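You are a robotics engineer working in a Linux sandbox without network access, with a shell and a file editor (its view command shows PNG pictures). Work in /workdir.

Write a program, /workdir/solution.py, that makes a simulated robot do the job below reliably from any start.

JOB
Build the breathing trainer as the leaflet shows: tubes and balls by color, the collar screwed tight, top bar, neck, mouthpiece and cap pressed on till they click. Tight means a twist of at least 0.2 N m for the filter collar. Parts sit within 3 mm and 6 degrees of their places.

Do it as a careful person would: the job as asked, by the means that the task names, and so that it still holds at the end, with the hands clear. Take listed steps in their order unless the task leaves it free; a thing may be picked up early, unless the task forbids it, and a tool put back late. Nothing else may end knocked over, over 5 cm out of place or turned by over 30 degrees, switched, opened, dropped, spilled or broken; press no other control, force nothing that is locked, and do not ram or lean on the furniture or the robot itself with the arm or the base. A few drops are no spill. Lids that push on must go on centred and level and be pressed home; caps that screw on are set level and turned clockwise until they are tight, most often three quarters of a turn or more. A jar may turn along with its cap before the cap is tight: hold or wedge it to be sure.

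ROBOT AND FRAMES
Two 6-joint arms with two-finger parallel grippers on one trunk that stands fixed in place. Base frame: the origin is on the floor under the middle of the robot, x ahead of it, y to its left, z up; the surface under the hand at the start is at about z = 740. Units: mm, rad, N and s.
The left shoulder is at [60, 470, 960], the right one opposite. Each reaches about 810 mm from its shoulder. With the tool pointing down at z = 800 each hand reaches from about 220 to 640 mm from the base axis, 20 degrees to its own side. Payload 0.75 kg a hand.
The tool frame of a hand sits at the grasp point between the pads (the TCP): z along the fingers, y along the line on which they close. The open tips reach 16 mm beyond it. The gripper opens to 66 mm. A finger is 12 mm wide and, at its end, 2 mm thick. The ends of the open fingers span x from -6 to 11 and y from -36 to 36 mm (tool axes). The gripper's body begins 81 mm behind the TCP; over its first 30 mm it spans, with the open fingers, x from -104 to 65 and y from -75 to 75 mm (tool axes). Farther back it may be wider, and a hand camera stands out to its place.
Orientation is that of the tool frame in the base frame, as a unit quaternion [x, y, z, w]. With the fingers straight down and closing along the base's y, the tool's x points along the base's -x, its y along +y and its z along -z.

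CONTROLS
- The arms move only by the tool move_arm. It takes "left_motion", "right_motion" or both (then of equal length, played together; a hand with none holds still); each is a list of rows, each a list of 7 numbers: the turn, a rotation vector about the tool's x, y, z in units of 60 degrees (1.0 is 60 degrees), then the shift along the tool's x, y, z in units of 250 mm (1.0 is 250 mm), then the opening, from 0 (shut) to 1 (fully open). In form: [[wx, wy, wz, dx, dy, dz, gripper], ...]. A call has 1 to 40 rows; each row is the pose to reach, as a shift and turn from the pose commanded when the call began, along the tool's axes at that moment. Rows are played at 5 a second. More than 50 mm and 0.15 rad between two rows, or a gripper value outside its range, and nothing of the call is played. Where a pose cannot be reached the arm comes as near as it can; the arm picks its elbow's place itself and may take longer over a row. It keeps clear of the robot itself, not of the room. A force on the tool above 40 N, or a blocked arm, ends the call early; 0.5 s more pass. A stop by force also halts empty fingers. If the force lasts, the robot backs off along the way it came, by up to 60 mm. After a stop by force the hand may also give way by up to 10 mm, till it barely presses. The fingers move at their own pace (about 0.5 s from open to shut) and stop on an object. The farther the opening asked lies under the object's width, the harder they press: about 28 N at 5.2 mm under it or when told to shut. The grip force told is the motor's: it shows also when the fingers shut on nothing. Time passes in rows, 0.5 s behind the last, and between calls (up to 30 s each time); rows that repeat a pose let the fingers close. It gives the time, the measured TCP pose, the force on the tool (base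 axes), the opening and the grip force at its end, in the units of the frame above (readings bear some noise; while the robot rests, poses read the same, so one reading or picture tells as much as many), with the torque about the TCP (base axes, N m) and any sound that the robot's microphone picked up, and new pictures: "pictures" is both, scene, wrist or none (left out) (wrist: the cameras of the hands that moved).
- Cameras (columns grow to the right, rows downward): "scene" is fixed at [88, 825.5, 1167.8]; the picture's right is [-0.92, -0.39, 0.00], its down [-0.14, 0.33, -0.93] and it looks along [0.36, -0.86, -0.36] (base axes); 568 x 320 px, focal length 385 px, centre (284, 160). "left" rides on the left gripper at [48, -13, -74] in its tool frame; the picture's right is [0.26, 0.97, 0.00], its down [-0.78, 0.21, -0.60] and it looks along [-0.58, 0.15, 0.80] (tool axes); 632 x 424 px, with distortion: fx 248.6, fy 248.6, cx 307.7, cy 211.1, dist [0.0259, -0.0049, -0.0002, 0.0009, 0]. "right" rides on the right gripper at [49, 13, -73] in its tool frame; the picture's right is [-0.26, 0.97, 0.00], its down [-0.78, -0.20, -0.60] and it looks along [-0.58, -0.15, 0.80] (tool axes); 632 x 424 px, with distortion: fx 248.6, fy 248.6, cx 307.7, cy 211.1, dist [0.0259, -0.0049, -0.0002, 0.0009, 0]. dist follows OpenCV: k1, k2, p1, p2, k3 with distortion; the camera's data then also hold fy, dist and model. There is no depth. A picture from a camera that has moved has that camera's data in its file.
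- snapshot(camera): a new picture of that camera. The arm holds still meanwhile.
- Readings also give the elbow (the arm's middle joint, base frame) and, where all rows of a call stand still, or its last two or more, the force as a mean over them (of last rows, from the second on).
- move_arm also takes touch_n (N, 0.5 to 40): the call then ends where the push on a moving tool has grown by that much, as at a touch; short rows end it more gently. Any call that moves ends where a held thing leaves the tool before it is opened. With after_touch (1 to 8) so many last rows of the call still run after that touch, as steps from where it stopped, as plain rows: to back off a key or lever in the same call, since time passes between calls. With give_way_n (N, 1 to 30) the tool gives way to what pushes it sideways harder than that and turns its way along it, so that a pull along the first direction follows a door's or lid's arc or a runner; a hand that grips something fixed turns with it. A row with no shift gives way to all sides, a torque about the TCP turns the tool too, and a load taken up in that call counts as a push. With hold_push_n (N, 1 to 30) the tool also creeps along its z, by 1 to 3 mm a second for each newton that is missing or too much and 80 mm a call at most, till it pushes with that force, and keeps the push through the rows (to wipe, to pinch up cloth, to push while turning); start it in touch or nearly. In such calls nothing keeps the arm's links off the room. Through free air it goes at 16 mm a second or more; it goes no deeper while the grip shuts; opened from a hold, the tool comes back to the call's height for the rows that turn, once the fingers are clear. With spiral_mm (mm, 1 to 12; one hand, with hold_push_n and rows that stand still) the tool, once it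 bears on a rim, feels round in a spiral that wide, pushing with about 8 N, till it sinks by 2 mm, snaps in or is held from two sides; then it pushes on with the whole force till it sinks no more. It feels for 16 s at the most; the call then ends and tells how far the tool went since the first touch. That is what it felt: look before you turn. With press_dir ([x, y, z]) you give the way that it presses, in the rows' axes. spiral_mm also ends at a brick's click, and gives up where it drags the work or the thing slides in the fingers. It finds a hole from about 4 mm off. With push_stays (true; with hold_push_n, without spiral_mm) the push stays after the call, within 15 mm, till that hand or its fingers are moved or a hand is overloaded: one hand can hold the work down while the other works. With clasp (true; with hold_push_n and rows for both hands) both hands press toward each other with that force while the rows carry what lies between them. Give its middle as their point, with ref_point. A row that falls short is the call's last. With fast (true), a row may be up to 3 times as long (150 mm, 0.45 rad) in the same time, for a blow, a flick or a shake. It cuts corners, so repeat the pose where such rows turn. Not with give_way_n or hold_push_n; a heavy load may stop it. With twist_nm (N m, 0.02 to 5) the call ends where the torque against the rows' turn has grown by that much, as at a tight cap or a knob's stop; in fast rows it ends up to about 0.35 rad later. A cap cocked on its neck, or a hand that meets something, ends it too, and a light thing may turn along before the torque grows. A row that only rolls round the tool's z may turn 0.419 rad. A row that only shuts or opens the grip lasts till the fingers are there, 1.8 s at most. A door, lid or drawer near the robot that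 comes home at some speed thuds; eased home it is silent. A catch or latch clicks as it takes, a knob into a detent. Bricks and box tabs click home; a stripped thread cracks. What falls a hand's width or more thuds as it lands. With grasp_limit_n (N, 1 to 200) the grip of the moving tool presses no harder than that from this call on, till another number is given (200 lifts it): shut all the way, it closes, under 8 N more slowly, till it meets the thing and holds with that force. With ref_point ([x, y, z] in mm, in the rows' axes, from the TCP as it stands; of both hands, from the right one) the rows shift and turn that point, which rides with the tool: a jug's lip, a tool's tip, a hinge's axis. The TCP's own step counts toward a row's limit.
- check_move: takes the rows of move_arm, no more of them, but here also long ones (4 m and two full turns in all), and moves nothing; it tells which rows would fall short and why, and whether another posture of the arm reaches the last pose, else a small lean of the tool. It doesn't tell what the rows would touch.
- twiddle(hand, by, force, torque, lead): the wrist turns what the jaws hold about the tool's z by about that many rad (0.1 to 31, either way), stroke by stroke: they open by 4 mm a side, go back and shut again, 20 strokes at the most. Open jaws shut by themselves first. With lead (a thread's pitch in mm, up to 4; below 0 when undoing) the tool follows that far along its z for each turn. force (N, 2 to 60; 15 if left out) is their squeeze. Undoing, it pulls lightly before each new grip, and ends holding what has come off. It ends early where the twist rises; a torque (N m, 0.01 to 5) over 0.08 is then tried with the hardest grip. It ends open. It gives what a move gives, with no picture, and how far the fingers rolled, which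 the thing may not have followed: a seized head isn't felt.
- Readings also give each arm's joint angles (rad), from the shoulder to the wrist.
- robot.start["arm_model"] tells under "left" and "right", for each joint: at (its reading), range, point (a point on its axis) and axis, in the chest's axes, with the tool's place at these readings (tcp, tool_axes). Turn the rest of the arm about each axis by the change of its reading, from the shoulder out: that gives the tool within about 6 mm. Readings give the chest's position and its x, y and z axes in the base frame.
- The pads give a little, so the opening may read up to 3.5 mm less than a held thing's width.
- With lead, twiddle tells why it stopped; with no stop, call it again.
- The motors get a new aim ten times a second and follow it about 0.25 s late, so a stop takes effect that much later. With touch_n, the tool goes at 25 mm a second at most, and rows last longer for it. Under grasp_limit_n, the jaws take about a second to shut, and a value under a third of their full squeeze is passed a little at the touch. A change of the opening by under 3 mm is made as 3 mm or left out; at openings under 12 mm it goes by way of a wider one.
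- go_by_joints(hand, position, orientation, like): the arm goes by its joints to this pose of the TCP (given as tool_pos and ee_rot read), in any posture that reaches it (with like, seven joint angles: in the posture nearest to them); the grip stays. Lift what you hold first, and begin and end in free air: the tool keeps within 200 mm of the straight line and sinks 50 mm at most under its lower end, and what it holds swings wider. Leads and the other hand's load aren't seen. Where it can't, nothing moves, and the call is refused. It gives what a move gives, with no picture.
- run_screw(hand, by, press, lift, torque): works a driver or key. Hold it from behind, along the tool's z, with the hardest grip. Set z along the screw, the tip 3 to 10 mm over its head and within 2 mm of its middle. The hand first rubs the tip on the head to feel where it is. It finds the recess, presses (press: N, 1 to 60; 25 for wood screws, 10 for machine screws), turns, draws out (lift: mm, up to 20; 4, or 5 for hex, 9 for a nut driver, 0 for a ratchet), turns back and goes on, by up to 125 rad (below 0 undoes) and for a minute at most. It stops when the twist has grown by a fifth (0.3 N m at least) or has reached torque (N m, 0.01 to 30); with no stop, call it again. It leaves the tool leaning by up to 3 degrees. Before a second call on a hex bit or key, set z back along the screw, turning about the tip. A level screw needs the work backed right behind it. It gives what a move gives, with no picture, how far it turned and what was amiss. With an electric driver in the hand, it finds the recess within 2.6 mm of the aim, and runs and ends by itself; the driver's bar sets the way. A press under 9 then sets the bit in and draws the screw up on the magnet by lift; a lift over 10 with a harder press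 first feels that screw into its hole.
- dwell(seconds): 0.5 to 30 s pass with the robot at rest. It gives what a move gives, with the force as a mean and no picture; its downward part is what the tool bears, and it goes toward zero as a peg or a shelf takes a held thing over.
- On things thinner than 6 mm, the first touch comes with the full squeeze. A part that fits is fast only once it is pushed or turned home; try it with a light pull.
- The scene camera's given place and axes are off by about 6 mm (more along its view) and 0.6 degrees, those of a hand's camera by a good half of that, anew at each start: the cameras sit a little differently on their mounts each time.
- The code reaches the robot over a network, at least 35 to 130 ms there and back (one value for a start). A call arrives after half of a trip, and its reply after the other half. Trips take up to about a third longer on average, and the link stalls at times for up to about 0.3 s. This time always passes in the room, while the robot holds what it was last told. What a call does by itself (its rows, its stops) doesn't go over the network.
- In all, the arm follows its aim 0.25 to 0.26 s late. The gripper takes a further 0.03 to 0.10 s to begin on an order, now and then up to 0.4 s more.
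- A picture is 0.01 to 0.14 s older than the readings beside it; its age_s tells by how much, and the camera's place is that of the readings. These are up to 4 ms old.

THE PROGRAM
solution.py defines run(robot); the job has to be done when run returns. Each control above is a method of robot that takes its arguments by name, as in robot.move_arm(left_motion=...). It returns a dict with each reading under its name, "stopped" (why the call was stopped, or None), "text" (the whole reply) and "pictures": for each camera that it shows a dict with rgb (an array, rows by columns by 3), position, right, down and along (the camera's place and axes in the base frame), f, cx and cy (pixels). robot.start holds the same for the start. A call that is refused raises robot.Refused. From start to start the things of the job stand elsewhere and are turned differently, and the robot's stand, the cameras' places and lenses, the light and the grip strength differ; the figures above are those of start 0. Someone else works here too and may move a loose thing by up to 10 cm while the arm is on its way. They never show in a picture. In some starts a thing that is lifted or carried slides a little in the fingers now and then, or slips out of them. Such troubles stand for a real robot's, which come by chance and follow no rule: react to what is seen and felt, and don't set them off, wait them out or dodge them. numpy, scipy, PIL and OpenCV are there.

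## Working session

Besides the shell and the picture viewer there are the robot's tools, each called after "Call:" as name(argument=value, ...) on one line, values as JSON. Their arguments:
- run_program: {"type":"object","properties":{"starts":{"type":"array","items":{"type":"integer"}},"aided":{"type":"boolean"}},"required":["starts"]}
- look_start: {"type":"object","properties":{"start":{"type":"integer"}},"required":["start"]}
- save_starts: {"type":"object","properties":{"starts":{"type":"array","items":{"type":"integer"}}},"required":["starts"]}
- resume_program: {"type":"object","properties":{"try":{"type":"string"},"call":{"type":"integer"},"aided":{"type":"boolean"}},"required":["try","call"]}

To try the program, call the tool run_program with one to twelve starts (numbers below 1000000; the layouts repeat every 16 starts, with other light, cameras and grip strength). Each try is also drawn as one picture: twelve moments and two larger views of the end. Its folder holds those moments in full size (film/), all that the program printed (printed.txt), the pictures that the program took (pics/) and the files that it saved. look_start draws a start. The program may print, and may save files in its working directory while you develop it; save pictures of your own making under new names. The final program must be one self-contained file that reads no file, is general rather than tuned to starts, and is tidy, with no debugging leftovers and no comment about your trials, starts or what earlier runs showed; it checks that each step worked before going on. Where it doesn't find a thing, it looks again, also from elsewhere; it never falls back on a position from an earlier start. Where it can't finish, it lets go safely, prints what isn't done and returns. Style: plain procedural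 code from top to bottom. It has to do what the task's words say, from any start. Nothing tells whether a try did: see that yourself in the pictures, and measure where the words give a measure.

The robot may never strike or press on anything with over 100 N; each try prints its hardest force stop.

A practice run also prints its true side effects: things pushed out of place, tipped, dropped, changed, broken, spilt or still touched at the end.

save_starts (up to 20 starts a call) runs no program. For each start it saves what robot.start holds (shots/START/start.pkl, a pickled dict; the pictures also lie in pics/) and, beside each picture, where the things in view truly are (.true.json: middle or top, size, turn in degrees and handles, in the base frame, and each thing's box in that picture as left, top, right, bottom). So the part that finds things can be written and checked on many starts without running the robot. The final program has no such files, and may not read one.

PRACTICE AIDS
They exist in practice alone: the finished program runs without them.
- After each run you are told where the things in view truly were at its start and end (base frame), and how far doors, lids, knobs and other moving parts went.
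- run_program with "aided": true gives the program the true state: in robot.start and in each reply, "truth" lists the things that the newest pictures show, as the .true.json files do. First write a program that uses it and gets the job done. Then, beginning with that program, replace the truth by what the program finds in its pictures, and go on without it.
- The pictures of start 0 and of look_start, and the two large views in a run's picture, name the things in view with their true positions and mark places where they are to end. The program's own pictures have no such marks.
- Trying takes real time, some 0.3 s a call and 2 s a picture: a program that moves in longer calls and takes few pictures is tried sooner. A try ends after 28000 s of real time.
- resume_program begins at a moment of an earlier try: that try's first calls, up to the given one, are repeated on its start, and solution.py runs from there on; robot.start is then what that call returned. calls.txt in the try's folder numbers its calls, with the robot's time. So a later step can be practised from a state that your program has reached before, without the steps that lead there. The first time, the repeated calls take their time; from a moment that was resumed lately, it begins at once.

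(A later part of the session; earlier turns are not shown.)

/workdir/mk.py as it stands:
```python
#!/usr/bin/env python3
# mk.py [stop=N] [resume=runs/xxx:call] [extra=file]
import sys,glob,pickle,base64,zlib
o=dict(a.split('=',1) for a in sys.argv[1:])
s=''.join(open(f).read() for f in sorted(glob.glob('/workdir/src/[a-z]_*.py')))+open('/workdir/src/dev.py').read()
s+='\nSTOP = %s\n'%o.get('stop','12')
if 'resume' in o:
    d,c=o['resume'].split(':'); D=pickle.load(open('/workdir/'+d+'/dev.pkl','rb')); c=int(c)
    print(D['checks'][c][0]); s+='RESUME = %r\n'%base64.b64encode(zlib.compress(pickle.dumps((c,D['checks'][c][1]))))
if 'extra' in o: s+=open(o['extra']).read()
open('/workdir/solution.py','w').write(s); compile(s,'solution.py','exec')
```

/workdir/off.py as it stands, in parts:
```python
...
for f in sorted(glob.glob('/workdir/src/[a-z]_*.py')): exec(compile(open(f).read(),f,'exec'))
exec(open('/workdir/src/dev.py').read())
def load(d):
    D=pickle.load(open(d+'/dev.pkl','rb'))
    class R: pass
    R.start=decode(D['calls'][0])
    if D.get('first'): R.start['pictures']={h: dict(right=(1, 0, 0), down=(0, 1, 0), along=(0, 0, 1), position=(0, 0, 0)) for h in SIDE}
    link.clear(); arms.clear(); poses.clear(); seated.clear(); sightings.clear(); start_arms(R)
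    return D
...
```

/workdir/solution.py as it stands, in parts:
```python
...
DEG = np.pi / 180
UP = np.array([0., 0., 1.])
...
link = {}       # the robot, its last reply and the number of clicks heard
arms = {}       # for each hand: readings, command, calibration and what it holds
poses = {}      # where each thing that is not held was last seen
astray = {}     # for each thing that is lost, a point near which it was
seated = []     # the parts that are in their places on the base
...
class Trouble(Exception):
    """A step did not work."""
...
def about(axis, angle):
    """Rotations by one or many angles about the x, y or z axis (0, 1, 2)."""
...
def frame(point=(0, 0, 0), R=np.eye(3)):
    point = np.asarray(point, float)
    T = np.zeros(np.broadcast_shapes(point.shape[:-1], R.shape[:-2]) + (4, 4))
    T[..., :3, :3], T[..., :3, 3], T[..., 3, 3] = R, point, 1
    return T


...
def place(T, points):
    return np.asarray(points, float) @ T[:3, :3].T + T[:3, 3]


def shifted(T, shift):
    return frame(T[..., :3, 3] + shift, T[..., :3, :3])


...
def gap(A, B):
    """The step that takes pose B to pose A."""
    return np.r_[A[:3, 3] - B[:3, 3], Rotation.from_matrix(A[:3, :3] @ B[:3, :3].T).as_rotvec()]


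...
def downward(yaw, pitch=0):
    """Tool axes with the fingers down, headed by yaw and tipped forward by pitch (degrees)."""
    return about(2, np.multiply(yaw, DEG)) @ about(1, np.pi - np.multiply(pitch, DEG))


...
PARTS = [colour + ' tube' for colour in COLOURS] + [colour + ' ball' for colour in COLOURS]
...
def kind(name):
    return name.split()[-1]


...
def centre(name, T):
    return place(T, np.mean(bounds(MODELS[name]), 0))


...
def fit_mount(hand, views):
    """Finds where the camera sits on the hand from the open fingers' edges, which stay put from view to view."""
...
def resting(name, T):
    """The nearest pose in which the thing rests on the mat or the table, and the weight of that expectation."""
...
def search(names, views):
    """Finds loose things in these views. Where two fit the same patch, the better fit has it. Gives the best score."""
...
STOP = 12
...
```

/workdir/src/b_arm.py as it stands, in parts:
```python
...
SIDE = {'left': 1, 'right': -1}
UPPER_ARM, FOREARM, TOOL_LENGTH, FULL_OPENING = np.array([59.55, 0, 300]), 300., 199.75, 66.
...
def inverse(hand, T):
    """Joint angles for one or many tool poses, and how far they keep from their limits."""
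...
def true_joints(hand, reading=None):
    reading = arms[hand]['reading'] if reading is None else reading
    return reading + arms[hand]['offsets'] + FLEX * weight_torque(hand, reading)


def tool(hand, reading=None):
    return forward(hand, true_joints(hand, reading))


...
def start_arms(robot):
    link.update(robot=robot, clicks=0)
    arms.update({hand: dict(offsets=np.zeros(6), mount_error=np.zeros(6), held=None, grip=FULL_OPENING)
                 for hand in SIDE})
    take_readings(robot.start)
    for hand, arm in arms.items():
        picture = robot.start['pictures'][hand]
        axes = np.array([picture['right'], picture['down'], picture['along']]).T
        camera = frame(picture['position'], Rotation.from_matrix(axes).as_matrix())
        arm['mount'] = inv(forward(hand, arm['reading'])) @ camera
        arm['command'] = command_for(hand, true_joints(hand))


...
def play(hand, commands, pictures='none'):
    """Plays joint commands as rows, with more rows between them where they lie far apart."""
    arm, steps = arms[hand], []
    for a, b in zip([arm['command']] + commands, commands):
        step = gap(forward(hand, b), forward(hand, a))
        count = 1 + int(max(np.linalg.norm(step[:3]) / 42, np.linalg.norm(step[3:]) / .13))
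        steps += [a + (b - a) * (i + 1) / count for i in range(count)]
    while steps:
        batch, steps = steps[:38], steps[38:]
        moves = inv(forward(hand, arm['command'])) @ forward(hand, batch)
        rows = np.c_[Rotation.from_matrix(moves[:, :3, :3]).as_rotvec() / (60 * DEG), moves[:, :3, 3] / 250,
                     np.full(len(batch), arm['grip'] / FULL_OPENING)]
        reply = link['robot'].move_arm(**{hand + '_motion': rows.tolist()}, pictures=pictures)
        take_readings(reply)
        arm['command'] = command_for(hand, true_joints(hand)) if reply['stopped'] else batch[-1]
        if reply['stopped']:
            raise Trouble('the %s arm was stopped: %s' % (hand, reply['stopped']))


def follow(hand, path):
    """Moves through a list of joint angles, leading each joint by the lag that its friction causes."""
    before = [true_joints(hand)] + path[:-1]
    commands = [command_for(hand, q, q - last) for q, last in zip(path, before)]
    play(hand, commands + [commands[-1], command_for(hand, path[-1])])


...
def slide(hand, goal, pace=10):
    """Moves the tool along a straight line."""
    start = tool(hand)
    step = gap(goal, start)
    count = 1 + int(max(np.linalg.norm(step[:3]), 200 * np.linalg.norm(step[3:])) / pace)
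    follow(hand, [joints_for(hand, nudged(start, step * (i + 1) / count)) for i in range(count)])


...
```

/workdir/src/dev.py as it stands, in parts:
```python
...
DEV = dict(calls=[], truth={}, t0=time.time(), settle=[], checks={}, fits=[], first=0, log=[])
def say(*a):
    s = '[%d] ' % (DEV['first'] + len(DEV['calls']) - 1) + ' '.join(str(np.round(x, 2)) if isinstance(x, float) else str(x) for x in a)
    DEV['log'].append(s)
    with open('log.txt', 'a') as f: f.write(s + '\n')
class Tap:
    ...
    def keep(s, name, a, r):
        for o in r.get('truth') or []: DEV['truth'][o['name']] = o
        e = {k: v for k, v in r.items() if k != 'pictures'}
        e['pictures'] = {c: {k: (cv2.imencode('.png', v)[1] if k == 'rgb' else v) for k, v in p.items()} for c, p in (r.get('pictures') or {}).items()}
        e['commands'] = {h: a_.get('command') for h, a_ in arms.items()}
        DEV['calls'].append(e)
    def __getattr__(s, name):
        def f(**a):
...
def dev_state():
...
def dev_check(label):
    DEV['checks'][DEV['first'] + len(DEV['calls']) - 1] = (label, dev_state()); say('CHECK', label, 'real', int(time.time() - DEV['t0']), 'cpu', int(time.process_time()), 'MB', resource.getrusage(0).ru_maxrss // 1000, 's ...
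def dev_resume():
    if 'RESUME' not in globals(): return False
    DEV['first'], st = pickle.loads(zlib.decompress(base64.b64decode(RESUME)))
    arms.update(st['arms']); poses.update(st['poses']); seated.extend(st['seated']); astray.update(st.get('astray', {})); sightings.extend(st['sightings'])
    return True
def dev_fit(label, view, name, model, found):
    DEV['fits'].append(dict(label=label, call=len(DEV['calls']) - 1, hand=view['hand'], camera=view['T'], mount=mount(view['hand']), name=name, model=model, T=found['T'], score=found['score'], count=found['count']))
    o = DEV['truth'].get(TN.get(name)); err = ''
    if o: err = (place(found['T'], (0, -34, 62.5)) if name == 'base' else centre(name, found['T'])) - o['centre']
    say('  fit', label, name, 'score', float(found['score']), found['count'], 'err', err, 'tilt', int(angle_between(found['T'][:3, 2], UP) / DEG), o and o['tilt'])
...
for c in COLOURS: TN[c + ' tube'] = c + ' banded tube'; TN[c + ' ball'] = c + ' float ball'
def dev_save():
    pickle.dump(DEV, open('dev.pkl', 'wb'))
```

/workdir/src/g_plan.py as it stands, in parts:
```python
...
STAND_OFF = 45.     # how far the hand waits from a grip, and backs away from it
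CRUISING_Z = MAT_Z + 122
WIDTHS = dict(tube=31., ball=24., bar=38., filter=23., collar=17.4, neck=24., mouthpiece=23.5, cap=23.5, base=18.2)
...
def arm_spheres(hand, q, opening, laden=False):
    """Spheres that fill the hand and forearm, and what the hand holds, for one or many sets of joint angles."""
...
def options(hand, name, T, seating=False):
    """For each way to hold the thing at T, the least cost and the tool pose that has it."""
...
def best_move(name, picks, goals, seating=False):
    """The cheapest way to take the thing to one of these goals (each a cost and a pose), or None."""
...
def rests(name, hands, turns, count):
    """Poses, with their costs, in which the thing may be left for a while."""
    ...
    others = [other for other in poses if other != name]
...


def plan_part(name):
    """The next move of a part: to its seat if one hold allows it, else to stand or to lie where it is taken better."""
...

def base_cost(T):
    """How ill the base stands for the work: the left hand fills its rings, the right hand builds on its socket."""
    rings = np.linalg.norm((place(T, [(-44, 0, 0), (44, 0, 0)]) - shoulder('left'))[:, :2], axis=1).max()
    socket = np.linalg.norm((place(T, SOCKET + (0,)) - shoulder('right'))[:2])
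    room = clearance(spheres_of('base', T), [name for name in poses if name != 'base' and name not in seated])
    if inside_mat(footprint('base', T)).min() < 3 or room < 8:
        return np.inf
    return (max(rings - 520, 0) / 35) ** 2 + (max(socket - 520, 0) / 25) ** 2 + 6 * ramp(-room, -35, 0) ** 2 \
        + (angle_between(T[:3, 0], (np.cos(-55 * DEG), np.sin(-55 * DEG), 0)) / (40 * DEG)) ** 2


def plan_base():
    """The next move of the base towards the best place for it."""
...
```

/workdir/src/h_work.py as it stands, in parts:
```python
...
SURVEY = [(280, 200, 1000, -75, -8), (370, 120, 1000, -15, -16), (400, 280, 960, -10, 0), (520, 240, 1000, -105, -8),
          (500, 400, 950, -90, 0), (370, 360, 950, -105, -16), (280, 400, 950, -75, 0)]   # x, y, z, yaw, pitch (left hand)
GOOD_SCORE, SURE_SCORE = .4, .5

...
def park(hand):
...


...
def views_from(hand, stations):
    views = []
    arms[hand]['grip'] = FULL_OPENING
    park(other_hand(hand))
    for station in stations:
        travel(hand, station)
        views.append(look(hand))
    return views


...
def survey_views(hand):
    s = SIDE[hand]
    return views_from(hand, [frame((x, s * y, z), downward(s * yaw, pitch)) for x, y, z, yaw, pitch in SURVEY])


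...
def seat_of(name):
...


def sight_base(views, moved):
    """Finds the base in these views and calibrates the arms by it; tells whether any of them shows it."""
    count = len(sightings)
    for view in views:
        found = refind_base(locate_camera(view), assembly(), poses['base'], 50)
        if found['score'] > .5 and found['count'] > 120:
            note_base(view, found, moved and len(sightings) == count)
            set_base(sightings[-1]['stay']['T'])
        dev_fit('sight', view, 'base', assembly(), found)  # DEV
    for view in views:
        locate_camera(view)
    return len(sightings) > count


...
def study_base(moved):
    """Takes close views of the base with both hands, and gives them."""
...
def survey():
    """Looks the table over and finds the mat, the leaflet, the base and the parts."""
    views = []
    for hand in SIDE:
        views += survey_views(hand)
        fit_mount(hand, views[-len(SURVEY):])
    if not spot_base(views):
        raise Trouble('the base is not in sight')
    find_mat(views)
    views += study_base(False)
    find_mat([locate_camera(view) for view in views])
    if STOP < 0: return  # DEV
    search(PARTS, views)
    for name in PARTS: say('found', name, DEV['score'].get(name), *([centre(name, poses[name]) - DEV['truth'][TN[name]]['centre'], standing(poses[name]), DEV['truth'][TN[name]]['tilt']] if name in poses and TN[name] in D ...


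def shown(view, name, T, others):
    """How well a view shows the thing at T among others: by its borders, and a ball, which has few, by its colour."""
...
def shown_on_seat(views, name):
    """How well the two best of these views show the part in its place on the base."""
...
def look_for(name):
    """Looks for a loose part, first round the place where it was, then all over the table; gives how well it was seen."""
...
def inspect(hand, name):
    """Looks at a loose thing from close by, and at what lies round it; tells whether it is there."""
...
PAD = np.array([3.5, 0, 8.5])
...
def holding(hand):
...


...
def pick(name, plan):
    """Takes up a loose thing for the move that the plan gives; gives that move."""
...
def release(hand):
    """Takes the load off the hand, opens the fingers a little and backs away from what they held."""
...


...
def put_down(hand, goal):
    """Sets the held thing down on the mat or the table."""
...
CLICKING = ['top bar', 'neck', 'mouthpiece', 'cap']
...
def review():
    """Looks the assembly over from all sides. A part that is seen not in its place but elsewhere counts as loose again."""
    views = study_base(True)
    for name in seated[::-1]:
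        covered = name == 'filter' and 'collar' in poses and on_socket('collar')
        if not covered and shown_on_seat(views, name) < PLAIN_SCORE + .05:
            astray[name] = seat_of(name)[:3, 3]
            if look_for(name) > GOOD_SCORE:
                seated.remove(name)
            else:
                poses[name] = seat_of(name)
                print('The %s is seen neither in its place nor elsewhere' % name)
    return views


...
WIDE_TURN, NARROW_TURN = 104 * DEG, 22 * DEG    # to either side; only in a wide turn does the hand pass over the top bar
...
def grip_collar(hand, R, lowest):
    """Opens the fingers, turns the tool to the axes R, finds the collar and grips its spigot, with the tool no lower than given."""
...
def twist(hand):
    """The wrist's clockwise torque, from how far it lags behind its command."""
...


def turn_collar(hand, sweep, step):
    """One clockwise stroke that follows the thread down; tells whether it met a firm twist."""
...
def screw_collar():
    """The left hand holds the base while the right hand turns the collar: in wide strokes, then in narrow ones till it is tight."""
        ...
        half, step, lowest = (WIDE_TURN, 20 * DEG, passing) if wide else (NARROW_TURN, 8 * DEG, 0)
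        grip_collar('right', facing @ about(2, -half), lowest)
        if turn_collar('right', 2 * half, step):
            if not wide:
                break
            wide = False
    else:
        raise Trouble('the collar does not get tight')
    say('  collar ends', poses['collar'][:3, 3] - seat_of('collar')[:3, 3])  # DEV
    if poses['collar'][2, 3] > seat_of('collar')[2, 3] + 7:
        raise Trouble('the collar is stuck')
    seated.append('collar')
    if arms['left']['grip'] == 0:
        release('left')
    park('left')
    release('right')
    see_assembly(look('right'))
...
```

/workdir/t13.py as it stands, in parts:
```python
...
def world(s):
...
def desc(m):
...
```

```bash
cd /workdir; grep -E "turn|truth|collar" runs/019_start20/log.txt | cut -c1-210 | head -90; cat runs/019_start20/printed.txt | tail; ls runs/019_start20
```

```text
[407] MOVE collar right 0.02 True [385.6 -48.8 778.8]
[409]   fit inspect collar score 0.8 73 err [-5.4 -2.4  1.2] tilt 0 0
[412]   fit at grip collar score 0.89 76 err [-5.5 -3.   0.7] tilt 0 0
[416]   fit held collar score 0.9 68 err [-4.9 -2.7  0.6] tilt 0 0
[418]   fit held collar score 0.9 69 err [-4.1 -3.5  0.2] tilt 0 0
[430] CHECK ['collar'] 8 real 1357 cpu 4 MB 117 sim 933.8
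[442]   fit collar collar score 0.91 74 err [-3.3 -2.5  1.4] tilt 0 0
[442]   truth [[391.0, -46.0, 797.0], -128.0, [778.0, 816.0]] -36.0
[452]    turn 18 [-0.2 -0.2 -0.4 -0.   0.1  0.5] [-0.23, 0.09, 0.06] 0.1 16.4 twist 0.1 z 77.38
[453]    turn 37 [-0.8 -0.2  0.  -0.1  0.1  0.3] [0.03, 0.17, 0.04] 0.11 16.4 twist 0.06 z 77.61
[454]    turn 56 [-0.3 -0.2  0.2 -0.   0.1  0.1] [0.1, 0.18, 0.0] 0.0 16.4 twist 0.02 z 77.61
[455]    turn 75 [-1.1 -0.5 -0.2 -0.   0.2  0.2] [0.06, 0.26, 0.03] 0.0 16.4 twist 0.05 z 77.04
[456]    turn 94 [-0.8 -0.7 -0.   0.   0.1  0.2] [0.03, 0.36, 0.02] -0.07 16.4 twist 0.04 z 77.04
[457]    turn 113 [-1.7 -0.   0.1  0.1  0.2  0.6] [0.03, 0.17, 0.05] -0.04 16.4 twist 0.12 z 77.04
[458]    turn 132 [-1.8 -0.7  0.3  0.1  0.2  0.5] [0.22, 0.12, 0.04] -0.14 16.4 twist 0.1 z 77.04
[459]    turn 151 [-2.4 -0.5 -0.2  0.   0.4  0.6] [0.34, -0.16, 0.01] -0.19 16.4 twist 0.11 z 76.31
[460]    turn 170 [-2.7  0.5  0.3 -0.   0.3  0.8] [0.37, -0.18, 0.07] -0.16 16.4 twist 0.13 z 76.67
[461]    turn 189 [-2.2  0.3  0.5  0.1  0.3  0.7] [0.05, -0.06, 0.03] -0.08 16.4 twist 0.14 z 76.67
[462]    turn 208 [-1.8  0.3  0.6  0.1  0.1  0.4] [0.03, 0.16, 0.04] -0.06 16.4 twist 0.05 z 76.67
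[467]   fit collar collar score 0.91 74 err [-3.4 -2.8  2.1] tilt 0 0
[467]   truth [[390.0, -45.0, 795.0], 25.0, [776.0, 815.0]] -36.0
[477]    turn 18 [-0.9  0.1 -0.4  0.1  0.1  0.9] [-0.23, 0.02, 0.07] -0.07 16.4 twist 0.17 z 73.31
[478]    turn 37 [-1.  -0.  -0.2  0.1  0.1  0.4] [0.2, -0.02, 0.03] -0.1 16.4 twist 0.08 z 73.31
[479]    turn 56 [-1.3 -0.1 -0.   0.1  0.1  0.3] [0.04, 0.14, 0.01] -0.14 16.4 twist 0.06 z 73.31
[480]    turn 75 [-1.6  0.1  0.1  0.1  0.2  0.4] [0.04, 0.18, 0.04] -0.07 16.4 twist 0.07 z 73.31
[481]    turn 94 [-1.8  0.2  0.3  0.   0.2  0.5] [0.01, 0.21, 0.01] -0.07 16.4 twist 0.09 z 73.31
[482]    turn 113 [-2.3 -0.  -0.1 -0.   0.2  0.5] [0.05, 0.26, 0.05] -0.07 16.4 twist 0.09 z 72.75
[483]    turn 132 [-2.3  0.3 -0.4 -0.1  0.3  0.4] [0.12, 0.24, 0.05] -0.06 16.4 twist 0.05 z 72.24
[484]    turn 151 [-1.9  1.   0.3 -0.   0.3  0.6] [0.06, 0.24, 0.02] -0.08 16.4 twist 0.1 z 72.8
[485]    turn 170 [-2.2  0.9 -0.1 -0.1  0.3  0.5] [-0.01, 0.24, 0.01] -0.02 16.4 twist 0.08 z 72.24
[486]    turn 189 [-1.8  1.4  0.1  0.1  0.3  0.5] [0.0, 0.18, 0.01] -0.02 16.4 twist 0.08 z 72.24
[487]    turn 208 [-1.6  1.5  0.2  0.2  0.2  0.5] [-0.14, 0.3, 0.04] 0.04 16.4 twist 0.08 z 72.19
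[492]   fit collar collar score 0.91 76 err [-3.6 -3.   0.5] tilt 0 0
[492]   truth [[389.0, -45.0, 794.0], 178.0, [774.0, 813.0]] -36.0
[499]    turn 18 [ 0.2  0.4  0.2 -0.  -0.   0.5] [0.0, 0.09, 0.07] -0.1 16.4 twist 0.09 z 73.86
[500]    turn 37 [-0.2 -0.1 -0.2 -0.2  0.   0.5] [0.03, 0.04, 0.03] -0.09 16.4 twist 0.08 z 73.31
[501]    turn 56 [-0.2 -0.1 -0.  -0.2  0.1  0.5] [0.11, -0.04, 0.02] -0.04 16.4 twist 0.07 z 73.31
[502]    turn 75 [-0.9 -0.3 -0.4 -0.2  0.2  0.6] [0.07, 0.05, 0.05] -0.07 16.4 twist 0.1 z 72.72
[503]    turn 94 [-0.9 -0.2 -0.3 -0.2  0.2  0.6] [-0.06, 0.27, 0.04] -0.03 16.4 twist 0.1 z 72.72
[504]    turn 113 [-0.7  0.1 -0.1 -0.1  0.2  0.6] [0.02, 0.13, 0.03] -0.04 16.4 twist 0.11 z 72.72
[505]    turn 132 [-1.7  0.6 -0.2 -0.2  0.3  0.4] [0.12, 0.03, 0.05] -0.06 16.4 twist 0.07 z 72.44
[506]    turn 151 [-1.4  1.  -0.  -0.   0.3  0.5] [-0.11, 0.19, 0.07] -0.08 16.4 twist 0.09 z 72.44
[507]    turn 170 [-1.4  1.   0.2  0.   0.3  0.5] [0.02, 0.08, 0.03] -0.13 16.4 twist 0.1 z 72.44
[508]    turn 189 [-1.2  1.2 -0.2  0.1  0.3  0.5] [-0.04, 0.12, 0.03] -0.09 16.4 twist 0.1 z 71.91
[509]    turn 208 [-1.   1.4 -0.   0.2  0.3  0.4] [-0.14, 0.22, 0.02] -0.04 16.4 twist 0.09 z 71.91
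[514]   fit collar collar score 0.91 75 err [-4.  -2.8  0.8] tilt 0 0
[514]   truth [[389.0, -45.0, 792.0], -29.0, [773.0, 811.0]] -36.0
[517]    turn 18 [ 0.1  0.1  0.2 -0.   0.   0.2] [0.11, 0.07, 0.04] -0.05 16.2 twist 0.04 z 73.84
[518]    turn 37 [-0.2 -0.3 -0.2 -0.1  0.1  0.3] [-0.05, 0.13, 0.02] -0.02 16.2 twist 0.07 z 73.28
[519]    turn 56 [ 0.2  0.  -0.  -0.   0.1  0.3] [-0.17, 0.32, 0.05] 0.05 16.2 twist 0.07 z 73.28
[520]    turn 75 [-0.1 -0.5 -0.4 -0.1  0.2  0.3] [0.05, 0.11, 0.06] 0.01 16.2 twist 0.08 z 72.72
[521]    turn 94 [-0.4  0.6  0.3  0.   0.1  0.6] [-0.14, 0.39, 0.05] 0.03 16.2 twist 0.11 z 73.28
[522]    turn 113 [-0.5  0.2 -0.6 -0.   0.2  0.5] [0.13, 0.15, 0.06] 0.0 16.2 twist 0.1 z 72.19
[523]    turn 132 [-0.5  0.1 -0.4  0.   0.2  0.5] [-0.15, 0.26, 0.04] -0.02 16.2 twist 0.1 z 72.19
[524]    turn 151 [-0.4 -0.  -0.3  0.1  0.2  0.6] [-0.06, 0.1, 0.03] 0.02 16.2 twist 0.13 z 72.19
[525]    turn 170 [-0.2  0.2 -0.1  0.2  0.1  0.5] [-0.16, 0.13, 0.04] 0.05 16.2 twist 0.12 z 72.19
[526]    turn 189 [-0.2  0.2  0.1  0.2  0.   0.4] [-0.06, 0.12, 0.02] 0.02 16.2 twist 0.1 z 72.19
[527]    turn 208 [ 0.  -0.1  0.3  0.2 -0.1  0.3] [-0.33, 0.28, 0.05] 0.04 16.2 twist 0.07 z 72.19
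[532]   fit collar collar score 0.9 73 err [-3.5 -2.6  0.9] tilt 0 0
[532]   truth [[389.0, -45.0, 790.0], 123.0, [771.0, 809.0]] -36.0
[540]    turn 18 [-0.2 -0.3  0.2 -0.   0.   0.2] [0.02, 0.05, 0.01] -0.02 16.4 twist 0.04 z 74.4
[541]    turn 37 [-0.4 -0.2  0.3  0.   0.   0.4] [0.02, 0.09, 0.02] -0.03 16.4 twist 0.08 z 74.4
[542]    turn 56 [-0.7 -0.6 -0.  -0.1  0.1  0.5] [0.17, 0.05, 0.04] -0.07 16.4 twist 0.09 z 73.86
[543]    turn 75 [-1.4 -1.   0.4 -0.2  0.3  0.7] [0.21, -0.2, 0.05] -0.1 16.4 twist 0.14 z 74.15
[544]    turn 94 [-1.5  0.   0.1 -0.1  0.1  2.1] [-0.21, 0.05, 0.29] -0.01 16.4 twist 0.35 z 73.64
[545]    turn 113 [-1.6 -0.7 -0.3 -0.1  0.2  1.7] [0.07, -0.18, 0.22] -0.05 16.4 twist 0.31 z 73.08
[546]    turn 132 [-1.5 -0.5 -0.1 -0.1  0.2  2. ] [0.04, -0.05, 0.25] -0.03 16.4 twist 0.35 z 73.08
[547]    turn 151 [-1.8 -0.3  0.1 -0.1  0.2  2.4] [-0.08, 0.07, 0.3] -0.01 16.4 twist 0.43 z 73.08
[551]   fit collar collar score 0.8 72 err [-3.7 -3.2  1.1] tilt 0 0
[551]   truth [[388.0, -45.0, 789.0], 42.0, [770.0, 809.0]] -36.0
[554]    turn 7 [ 0.5  0.3  0.9  0.1 -0.2  1.6] [-0.24, 0.19, 0.17] 0.09 16.4 twist 0.28 z 69.98
[555]    turn 14 [-0.2  0.8  0.9  0.1 -0.2  2.9] [-0.1, 0.03, 0.38] 0.02 16.4 twist 0.5 z 69.98
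[556]   collar ends [-2.3  1.5  4.2]
[564]   truth [[389.0, -45.0, 789.0], 42.0, [770.0, 809.0]] -36.0
[564] CHECK ['collar'] 9 real 2078 cpu 8 MB 124 sim 1141.8
[706]   on seat collar [91. 83. 82. 88. 97. 69.]
left to do: []
calls.txt
dev.pkl
film
film.png
log.txt
pics
printed.txt
solution.py
```

```bash
cd /workdir; cp -r src old/src_0019; cat > src/i_main.py <<'E'
# ---------------------------------------------------------------- the job

def free_hands():
    """Puts back what a hand still carries, and lets go of what it only holds on to."""
    for hand, arm in arms.items():
        follow(hand, [true_joints(hand)])
        if holding(hand):
            slide(hand, shifted(tool(hand), 25 * UP))
        if holding(hand):
            put_down(hand, arm['origin'])
        elif arm['grip'] == 0:
            if arm['held'] == 'base':
                poses['base'] = resting('base', tool(hand) @ arm['in_hand'])[0]
            elif arm['held']:
                astray[arm['held']] = place(tool(hand), PAD)
            arm['held'] = None
            release(hand)


def recover():
    """After a step that did not work: frees the hands and looks how things stand."""
    free_hands()
    views = review()
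    for name in next_parts():
        if name not in CLICKING and (name not in poses or on_seat(name)) and shown_on_seat(views, name) > SURE_SCORE:
            poses[name] = shifted(seat_of(name), 5 * UP * (name == 'collar'))
            seated.extend([name] * (name != 'collar'))


def place_base():
    """Moves the base towards its place for the work; tells whether it is there."""
    move = pick('base', plan_base)
    put_down(move['hand'], move['goal'])
    if move['last'] or not inspect(move['hand'], 'base'):
        study_base(True)
    return move['last'] and np.linalg.norm(gap(poses['base'], move['goal']) * (1, 1, 1, 100, 100, 100)) < 30


def next_parts():
    """The parts that are left of the leaflet's next step."""
    left = [name for name in PARTS if name not in seated]
    left = [name for name in left if name in PARTS[:STOP]]  # DEV
    return [name for name in left if kind(name) == kind(left[0])]


def make_room(name):
    """Moves away the nearest loose part, so that a hand gets at this thing."""
    point = centre(name, poses[name])
    loose = [other for other in PARTS if other in poses and other != name and other not in seated]
    for other in sorted(loose, key=lambda other: np.linalg.norm(centre(other, poses[other]) - point))[:3]:
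        if plan_aside(other, point):
            move = pick(other, lambda: plan_aside(other, point))
            return put_down(move['hand'], move['goal'])
    raise Trouble('no hand can take the %s' % name)


def move_part(names):
    """Moves the first of these parts that is easy to take: to its seat, or to a better place for that."""
    for name in names:
        if name not in poses and not look_for(name):
            raise Trouble('the %s is not in sight' % name)
    if names == ['collar'] and on_seat('collar'):
        return screw_collar()
    moves = {name: plan_part(name) for name in names}
    name = min(names, key=lambda name: max(moves[name]['cost'], EASY_COST) if moves[name] else np.inf)
    if not moves[name]:
        return make_room(name)
    move = pick(name, lambda: plan_part(name))
    (seat if move['seating'] else put_down)(move['hand'], move['goal'])
    if name in seated and next_parts() in (['top bar'], []):
        review()


def build():
    """Does one step after the other; after one that did not work, it looks anew and goes on from what it sees."""
    surveyed, placed, troubled, failures = False, False, False, 0
    surveyed, placed = 'base' in poses, bool(seated)  # DEV
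    for _ in range(60):
        if not (next_parts() or troubled) or failures > 5:
            return
        try:
            count = len(seated)
            if not surveyed:
                survey()
                surveyed = True
            elif troubled:
                recover()
            elif placed:
                move_part(next_parts())
            elif plan_base():
                placed = place_base()
            else:
                make_room('base')
            troubled, failures = False, failures * (len(seated) <= count)
            dev_check(str(next_parts()) + ' %d' % len(seated))  # DEV
        except Trouble as trouble:
            say('TROUBLE', trouble)  # DEV
            print('Trying again, since', trouble)
            troubled, failures = True, failures + 1


def run(robot):
    start_arms(robot)
    dev_resume()  # DEV
    build()
    try:
        free_hands()
        for hand in SIDE:
            park(hand)
    except Trouble as trouble:
        print('The hands are not parked, since', trouble)
    left = [name for name in PARTS if name not in seated]
    print('Not in place: ' + ', '.join(left) if left else 'The trainer is built.')
E
python3 - <<'E'
import re
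def sub(f,a,b,n=1):
    s=open(f).read(); assert s.count(a)>=1,(f,a); s=s.replace(a,b) if n==0 else s.replace(a,b,n); open(f,'w').write(s)
sub('src/h_work.py','on_socket','on_seat',0)
sub('src/h_work.py','''def on_seat(name):
    offset = poses[name][:3, 3] - seat_of(name)[:3, 3]
    return np.hypot(*offset[:2]) < 8 and offset[2] > -8


''','')
sub('src/h_work.py','''def sight_base(''','''def on_seat(name):
    offset = poses[name][:3, 3] - seat_of(name)[:3, 3]
    return np.hypot(*offset[:2]) < 8 and offset[2] > -8


def sight_base(''')
sub('src/h_work.py','''    s = SIDE[hand]
    return views_from(hand, [frame((x, s * y, z), downward(s * yaw, pitch)) for x, y, z, yaw, pitch in SURVEY])
''','''    """Views of the hand's half of the table, each time from somewhat different places."""
    s, change = SIDE[hand], SURVEY_CHANGES[arms[hand]['surveys'] % len(SURVEY_CHANGES)]
    arms[hand]['surveys'] += 1
    return views_from(hand, [frame((x, s * y, z), downward(s * yaw, pitch)) for x, y, z, yaw, pitch in np.add(SURVEY, change)])
''')
sub('src/h_work.py','''GOOD_SCORE, SURE_SCORE''','''SURVEY_CHANGES = [(0, 0, 0, 0, 0), (20, 30, -25, 20, 0), (-10, 10, -15, -20, 4)]
GOOD_SCORE, SURE_SCORE''')
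sub('src/b_arm.py',"held=None, grip=FULL_OPENING)","held=None, grip=FULL_OPENING, surveys=0)")
sub('src/b_arm.py',"""        reply = link['robot'].move_arm(**{hand + '_motion': rows.tolist()}, pictures=pictures)
""","""        try:
            reply = link['robot'].move_arm(**{hand + '_motion': rows.tolist()}, pictures=pictures)
        except link['robot'].Refused as refusal:
            raise Trouble('a move was refused: %s' % refusal)
""")
sub('src/h_work.py','''    views = []
    for hand in SIDE:
        views += survey_views(hand)
        fit_mount(hand, views[-len(SURVEY):])
''','''    views = []
    poses.clear()
    for hand in SIDE:
        views += survey_views(hand)
        if not sightings:
            fit_mount(hand, views[-len(SURVEY):])
''')
sub('src/h_work.py','''    if STOP < 0: return  # DEV
''','')
sub('src/h_work.py','''    search(PARTS, views)
''','''    search(PARTS, views)
    for name in PARTS:
        if name not in poses:
            look_for(name)
''')
sub('src/g_plan.py','''def base_cost(T):''','''def plan_aside(name, point):
    """A move that takes a part well away from a point."""
    picks = {hand: options(hand, name, poses[name]) for hand in SIDE}
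    turns = about(2, np.arange(0, 360, 60) * DEG) @ resting(name, poses[name])[0][:3, :3]
    goals = [(cost, T) for hand in SIDE for cost, T in rests(name, {hand}, turns, 6) if np.linalg.norm(centre(name, T) - point) > 160]
    return best_move(name, picks, goals)


def base_cost(T):''')
sub('src/g_plan.py','''CRUISING_Z =''','''EASY_COST = 7.
CRUISING_Z =''')
sub('src/h_work.py','''    say('  collar ends',''','''    dev_probe()  # DEV
    say('  collar ends',''')
s=open('src/dev.py').read()
s=s.replace("        DEV['calls'].append(e)\n","        DEV['calls'].append(0); dev_put('call', e)\n")
s=s.replace("    DEV['checks'][DEV['first'] + len(DEV['calls']) - 1] = (label, dev_state()); say(","    dev_put('check', (DEV['first'] + len(DEV['calls']) - 1, (label, dev_state()))); say(")
s=s.replace("DEV['fits'].append(dict(label=label,","dev_put('fit', dict(label=label,")
s=s.replace("    DEV['log'].append(s)\n","")
s=s[:s.index('def dev_save')]+'''def dev_put(what, record):
    with open('dev.stream', 'ab') as f: pickle.dump((what, record), f)
def dev_probe():
    if not PROBE: return
    hand = 'right'; q = true_joints(hand); c0 = arms[hand]['command'].copy(); out = []
    for k in range(1, 15):
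        c = c0.copy(); c[5] -= k * 1.0 * DEG; play(hand, [c]); out.append((round(float(twist(hand)), 2), link['reply']['right_ft_torque'][2], round(float((arms[hand]['reading'][5] - q[5]) / DEG), 1)))
    say('  PROBE undo', out)
    for k in range(3):
        grip_collar('right', about(2, np.arctan2(poses['base'][1, 0], poses['base'][0, 0])) @ downward(90) @ about(2, -NARROW_TURN), 0)
        if turn_collar('right', 2 * NARROW_TURN, 4 * DEG): break
_run = run
def run(robot):
    try: _run(Tap(robot))
    except Exception:
        import traceback; say(traceback.format_exc()); print(traceback.format_exc()[-600:])
    dev_put('end', {k: v for k, v in DEV.items() if k not in ('calls', 'fits', 'checks')})
'''
s=s.replace("    arms.update(st['arms']);","    dev_put('end', dict(first=DEV['first'])); [arms[h].update(a) for h, a in st['arms'].items()];")
open('src/dev.py','w').write(s)
sub('off.py',"def load(d):\n    D=pickle.load(open(d+'/dev.pkl','rb'))","""def say(*a): print(*a)
def dev_put(*a): pass
exec(open('/workdir/stream.py').read())
def load(d):
    D=read_run(d)""")
open('stream.py','w').write('''import pickle,os
def read_run(d):
    if os.path.exists(d+'/dev.pkl'): return pickle.load(open(d+'/dev.pkl','rb'))
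    D=dict(calls=[],fits=[],checks={},first=0); f=open(d+'/dev.stream','rb')
    while True:
        try: k,r=pickle.load(f)
        except Exception: return D
        if k=='call': D['calls'].append(r)
        elif k=='fit': D['fits'].append(r)
        elif k=='check': D['checks'][r[0]]=r[1]
        else: D.update(r)
''')
open('mk.py','w').write('''#!/usr/bin/env python3
# mk.py [stop=N] [resume=runs/xxx:call] [extra=file] [probe=1] | mk.py final=1
import sys,glob,pickle,base64,zlib
exec(open('/workdir/stream.py').read())
o=dict(a.split('=',1) for a in sys.argv[1:])
s=''.join(open(f).read().rstrip()+'\\n\\n\\n' for f in sorted(glob.glob('/workdir/src/[a-z]_*.py'))).rstrip()+'\\n'
if 'final' in o:
    s=''.join(l for l in s.splitlines(True) if not l.rstrip().endswith('# DEV'))
    assert 'DEV' not in s and 'dev_' not in s and 'say(' not in s
else:
    s+=open('/workdir/src/dev.py').read()
    s+='\\nSTOP = %s\\nPROBE = %s\\n'%(o.get('stop','12'),o.get('probe','0'))
if 'resume' in o:
    d,c=o['resume'].split(':'); D=read_run('/workdir/'+d); c=int(c)
    print(D['checks'][c][0]); s+='RESUME = %r\\n'%base64.b64encode(zlib.compress(pickle.dumps((c,D['checks'][c][1]))))
if 'extra' in o: s+=open(o['extra']).read()
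open('/workdir/solution.py','w').write(s); compile(s,'solution.py','exec')
''')
E
cat src/dev.py | head -30; ./mk.py final=1; wc solution.py; python3 -m pyflakes solution.py; ./mk.py probe=1
```

```text
import resource, pickle, time, copy, os, base64, zlib
np.set_printoptions(precision=1, suppress=True, linewidth=170)
DEV = dict(calls=[], truth={}, t0=time.time(), settle=[], checks={}, fits=[], first=0, log=[])
def say(*a):
    s = '[%d] ' % (DEV['first'] + len(DEV['calls']) - 1) + ' '.join(str(np.round(x, 2)) if isinstance(x, float) else str(x) for x in a)
    with open('log.txt', 'a') as f: f.write(s + '\n')
class Tap:
    def __init__(s, robot):
        s.r = robot; s.start = robot.start; s.Refused = robot.Refused; s.keep('start', {}, robot.start)
        if 'RESUME' in globals(): s.start = dict(robot.start, pictures={h: dict(right=(1, 0, 0), down=(0, 1, 0), along=(0, 0, 1), position=(0, 0, 0)) for h in SIDE})
    def keep(s, name, a, r):
        for o in r.get('truth') or []: DEV['truth'][o['name']] = o
        e = {k: v for k, v in r.items() if k != 'pictures'}
        e['pictures'] = {c: {k: (cv2.imencode('.png', v)[1] if k == 'rgb' else v) for k, v in p.items()} for c, p in (r.get('pictures') or {}).items()}
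        e['commands'] = {h: a_.get('command') for h, a_ in arms.items()}
        DEV['calls'].append(0); dev_put('call', e)
    def __getattr__(s, name):
        def f(**a):
            r = getattr(s.r, name)(**a); s.keep(name, a, r)
            t = [l for l in r.get('text', '').split('\n') if not l.startswith(('stops so far', 'time_s', 'left', 'right', 'chest', 'truth', 'picture')) and l.strip()]
            if r.get('stopped') or t: say('   !', r.get('stopped'), str(t)[:300])
            return r
        return f
def dev_state():
    return copy.deepcopy(dict(arms=arms, poses=poses, astray=astray, seated=seated, sightings=sightings))
def dev_check(label):
    dev_put('check', (DEV['first'] + len(DEV['calls']) - 1, (label, dev_state()))); say('CHECK', label, 'real', int(time.time() - DEV['t0']), 'cpu', int(time.process_time()), 'MB', resource.getrusage(0).ru_maxrss // 1000, 'sim', link['reply']['time_s'])
def dev_resume():
 1873 12043 90197 solution.py
python3.13: No module named pyflakes
```

```bash
cd /workdir; export OMP_NUM_THREADS=1 OPENBLAS_NUM_THREADS=1; cat > t25.py <<'E'
import sys; a=sys.argv[1:]; sys.argv=['x','[]']
exec(open('t13.py').read())
for ch in SURVEY_CHANGES:
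    T=[frame((x,y,z),downward(yaw,p)) for x,y,z,yaw,p in np.add(SURVEY,ch)]
    q,m=inverse('left',np.array(T)); sp=arm_spheres('left',q,66)
    print(np.round(m*100), np.round(q[:,3]*10), np.round(q[:,4]*10),(sp[...,2]-sp[...,3]).min(1).round())
world(6)
poses['leaflet']=frame((690,-20,740),about(1,30*DEG))
m=plan_base(); poses['base']=m['goal']
for o in ['yellow tube','green tube','top bar','red ball','neck']:
    t=time.time(); m=plan_aside(o,centre('red tube',poses['red tube'])); print(o,m and desc(m), m and centre(o,m['goal']), time.time()-t)
E
python3 t25.py 2>&1 | tail -40
```

```text
[54. 19. 78. 26. 73. 80. 59.] [-1.  1. -0. -1.  0. -3.  0.] [15. 19. 13. 17. 13. 12. 12.] [984. 985. 944. 984. 934. 935. 934.]
[62. 36. 85. 24. 69. 80. 58.] [-0.  2. -0. -1.  0. -3.  0.] [14. 17. 12. 17. 13. 12. 11.] [959. 960. 919. 959. 909. 910. 909.]
[69. 33. 83. 48. 77. 79. 51.] [-0.  0.  0. -1.  1. -2.  1.] [14. 17. 11. 15. 13. 11. 11.] [969. 970. 929. 969. 919. 920. 919.]
yellow tube l0.6(10/6>10/4) [440. 345. 792.] 12.620882272720337
green tube l0.6(10/-7>10/4) [440. 345. 792.] 13.008979558944702
top bar l0.6(0/-48>0/-20) [455.  405.  751.5] 0.12684130668640137
red ball l0.8(14/57>0/3) [440. 345. 752.] 1.9593791961669922
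neck r0.0(0/27>0/-21) [ 395.  -255.   758.6] 1.5242626667022705
```

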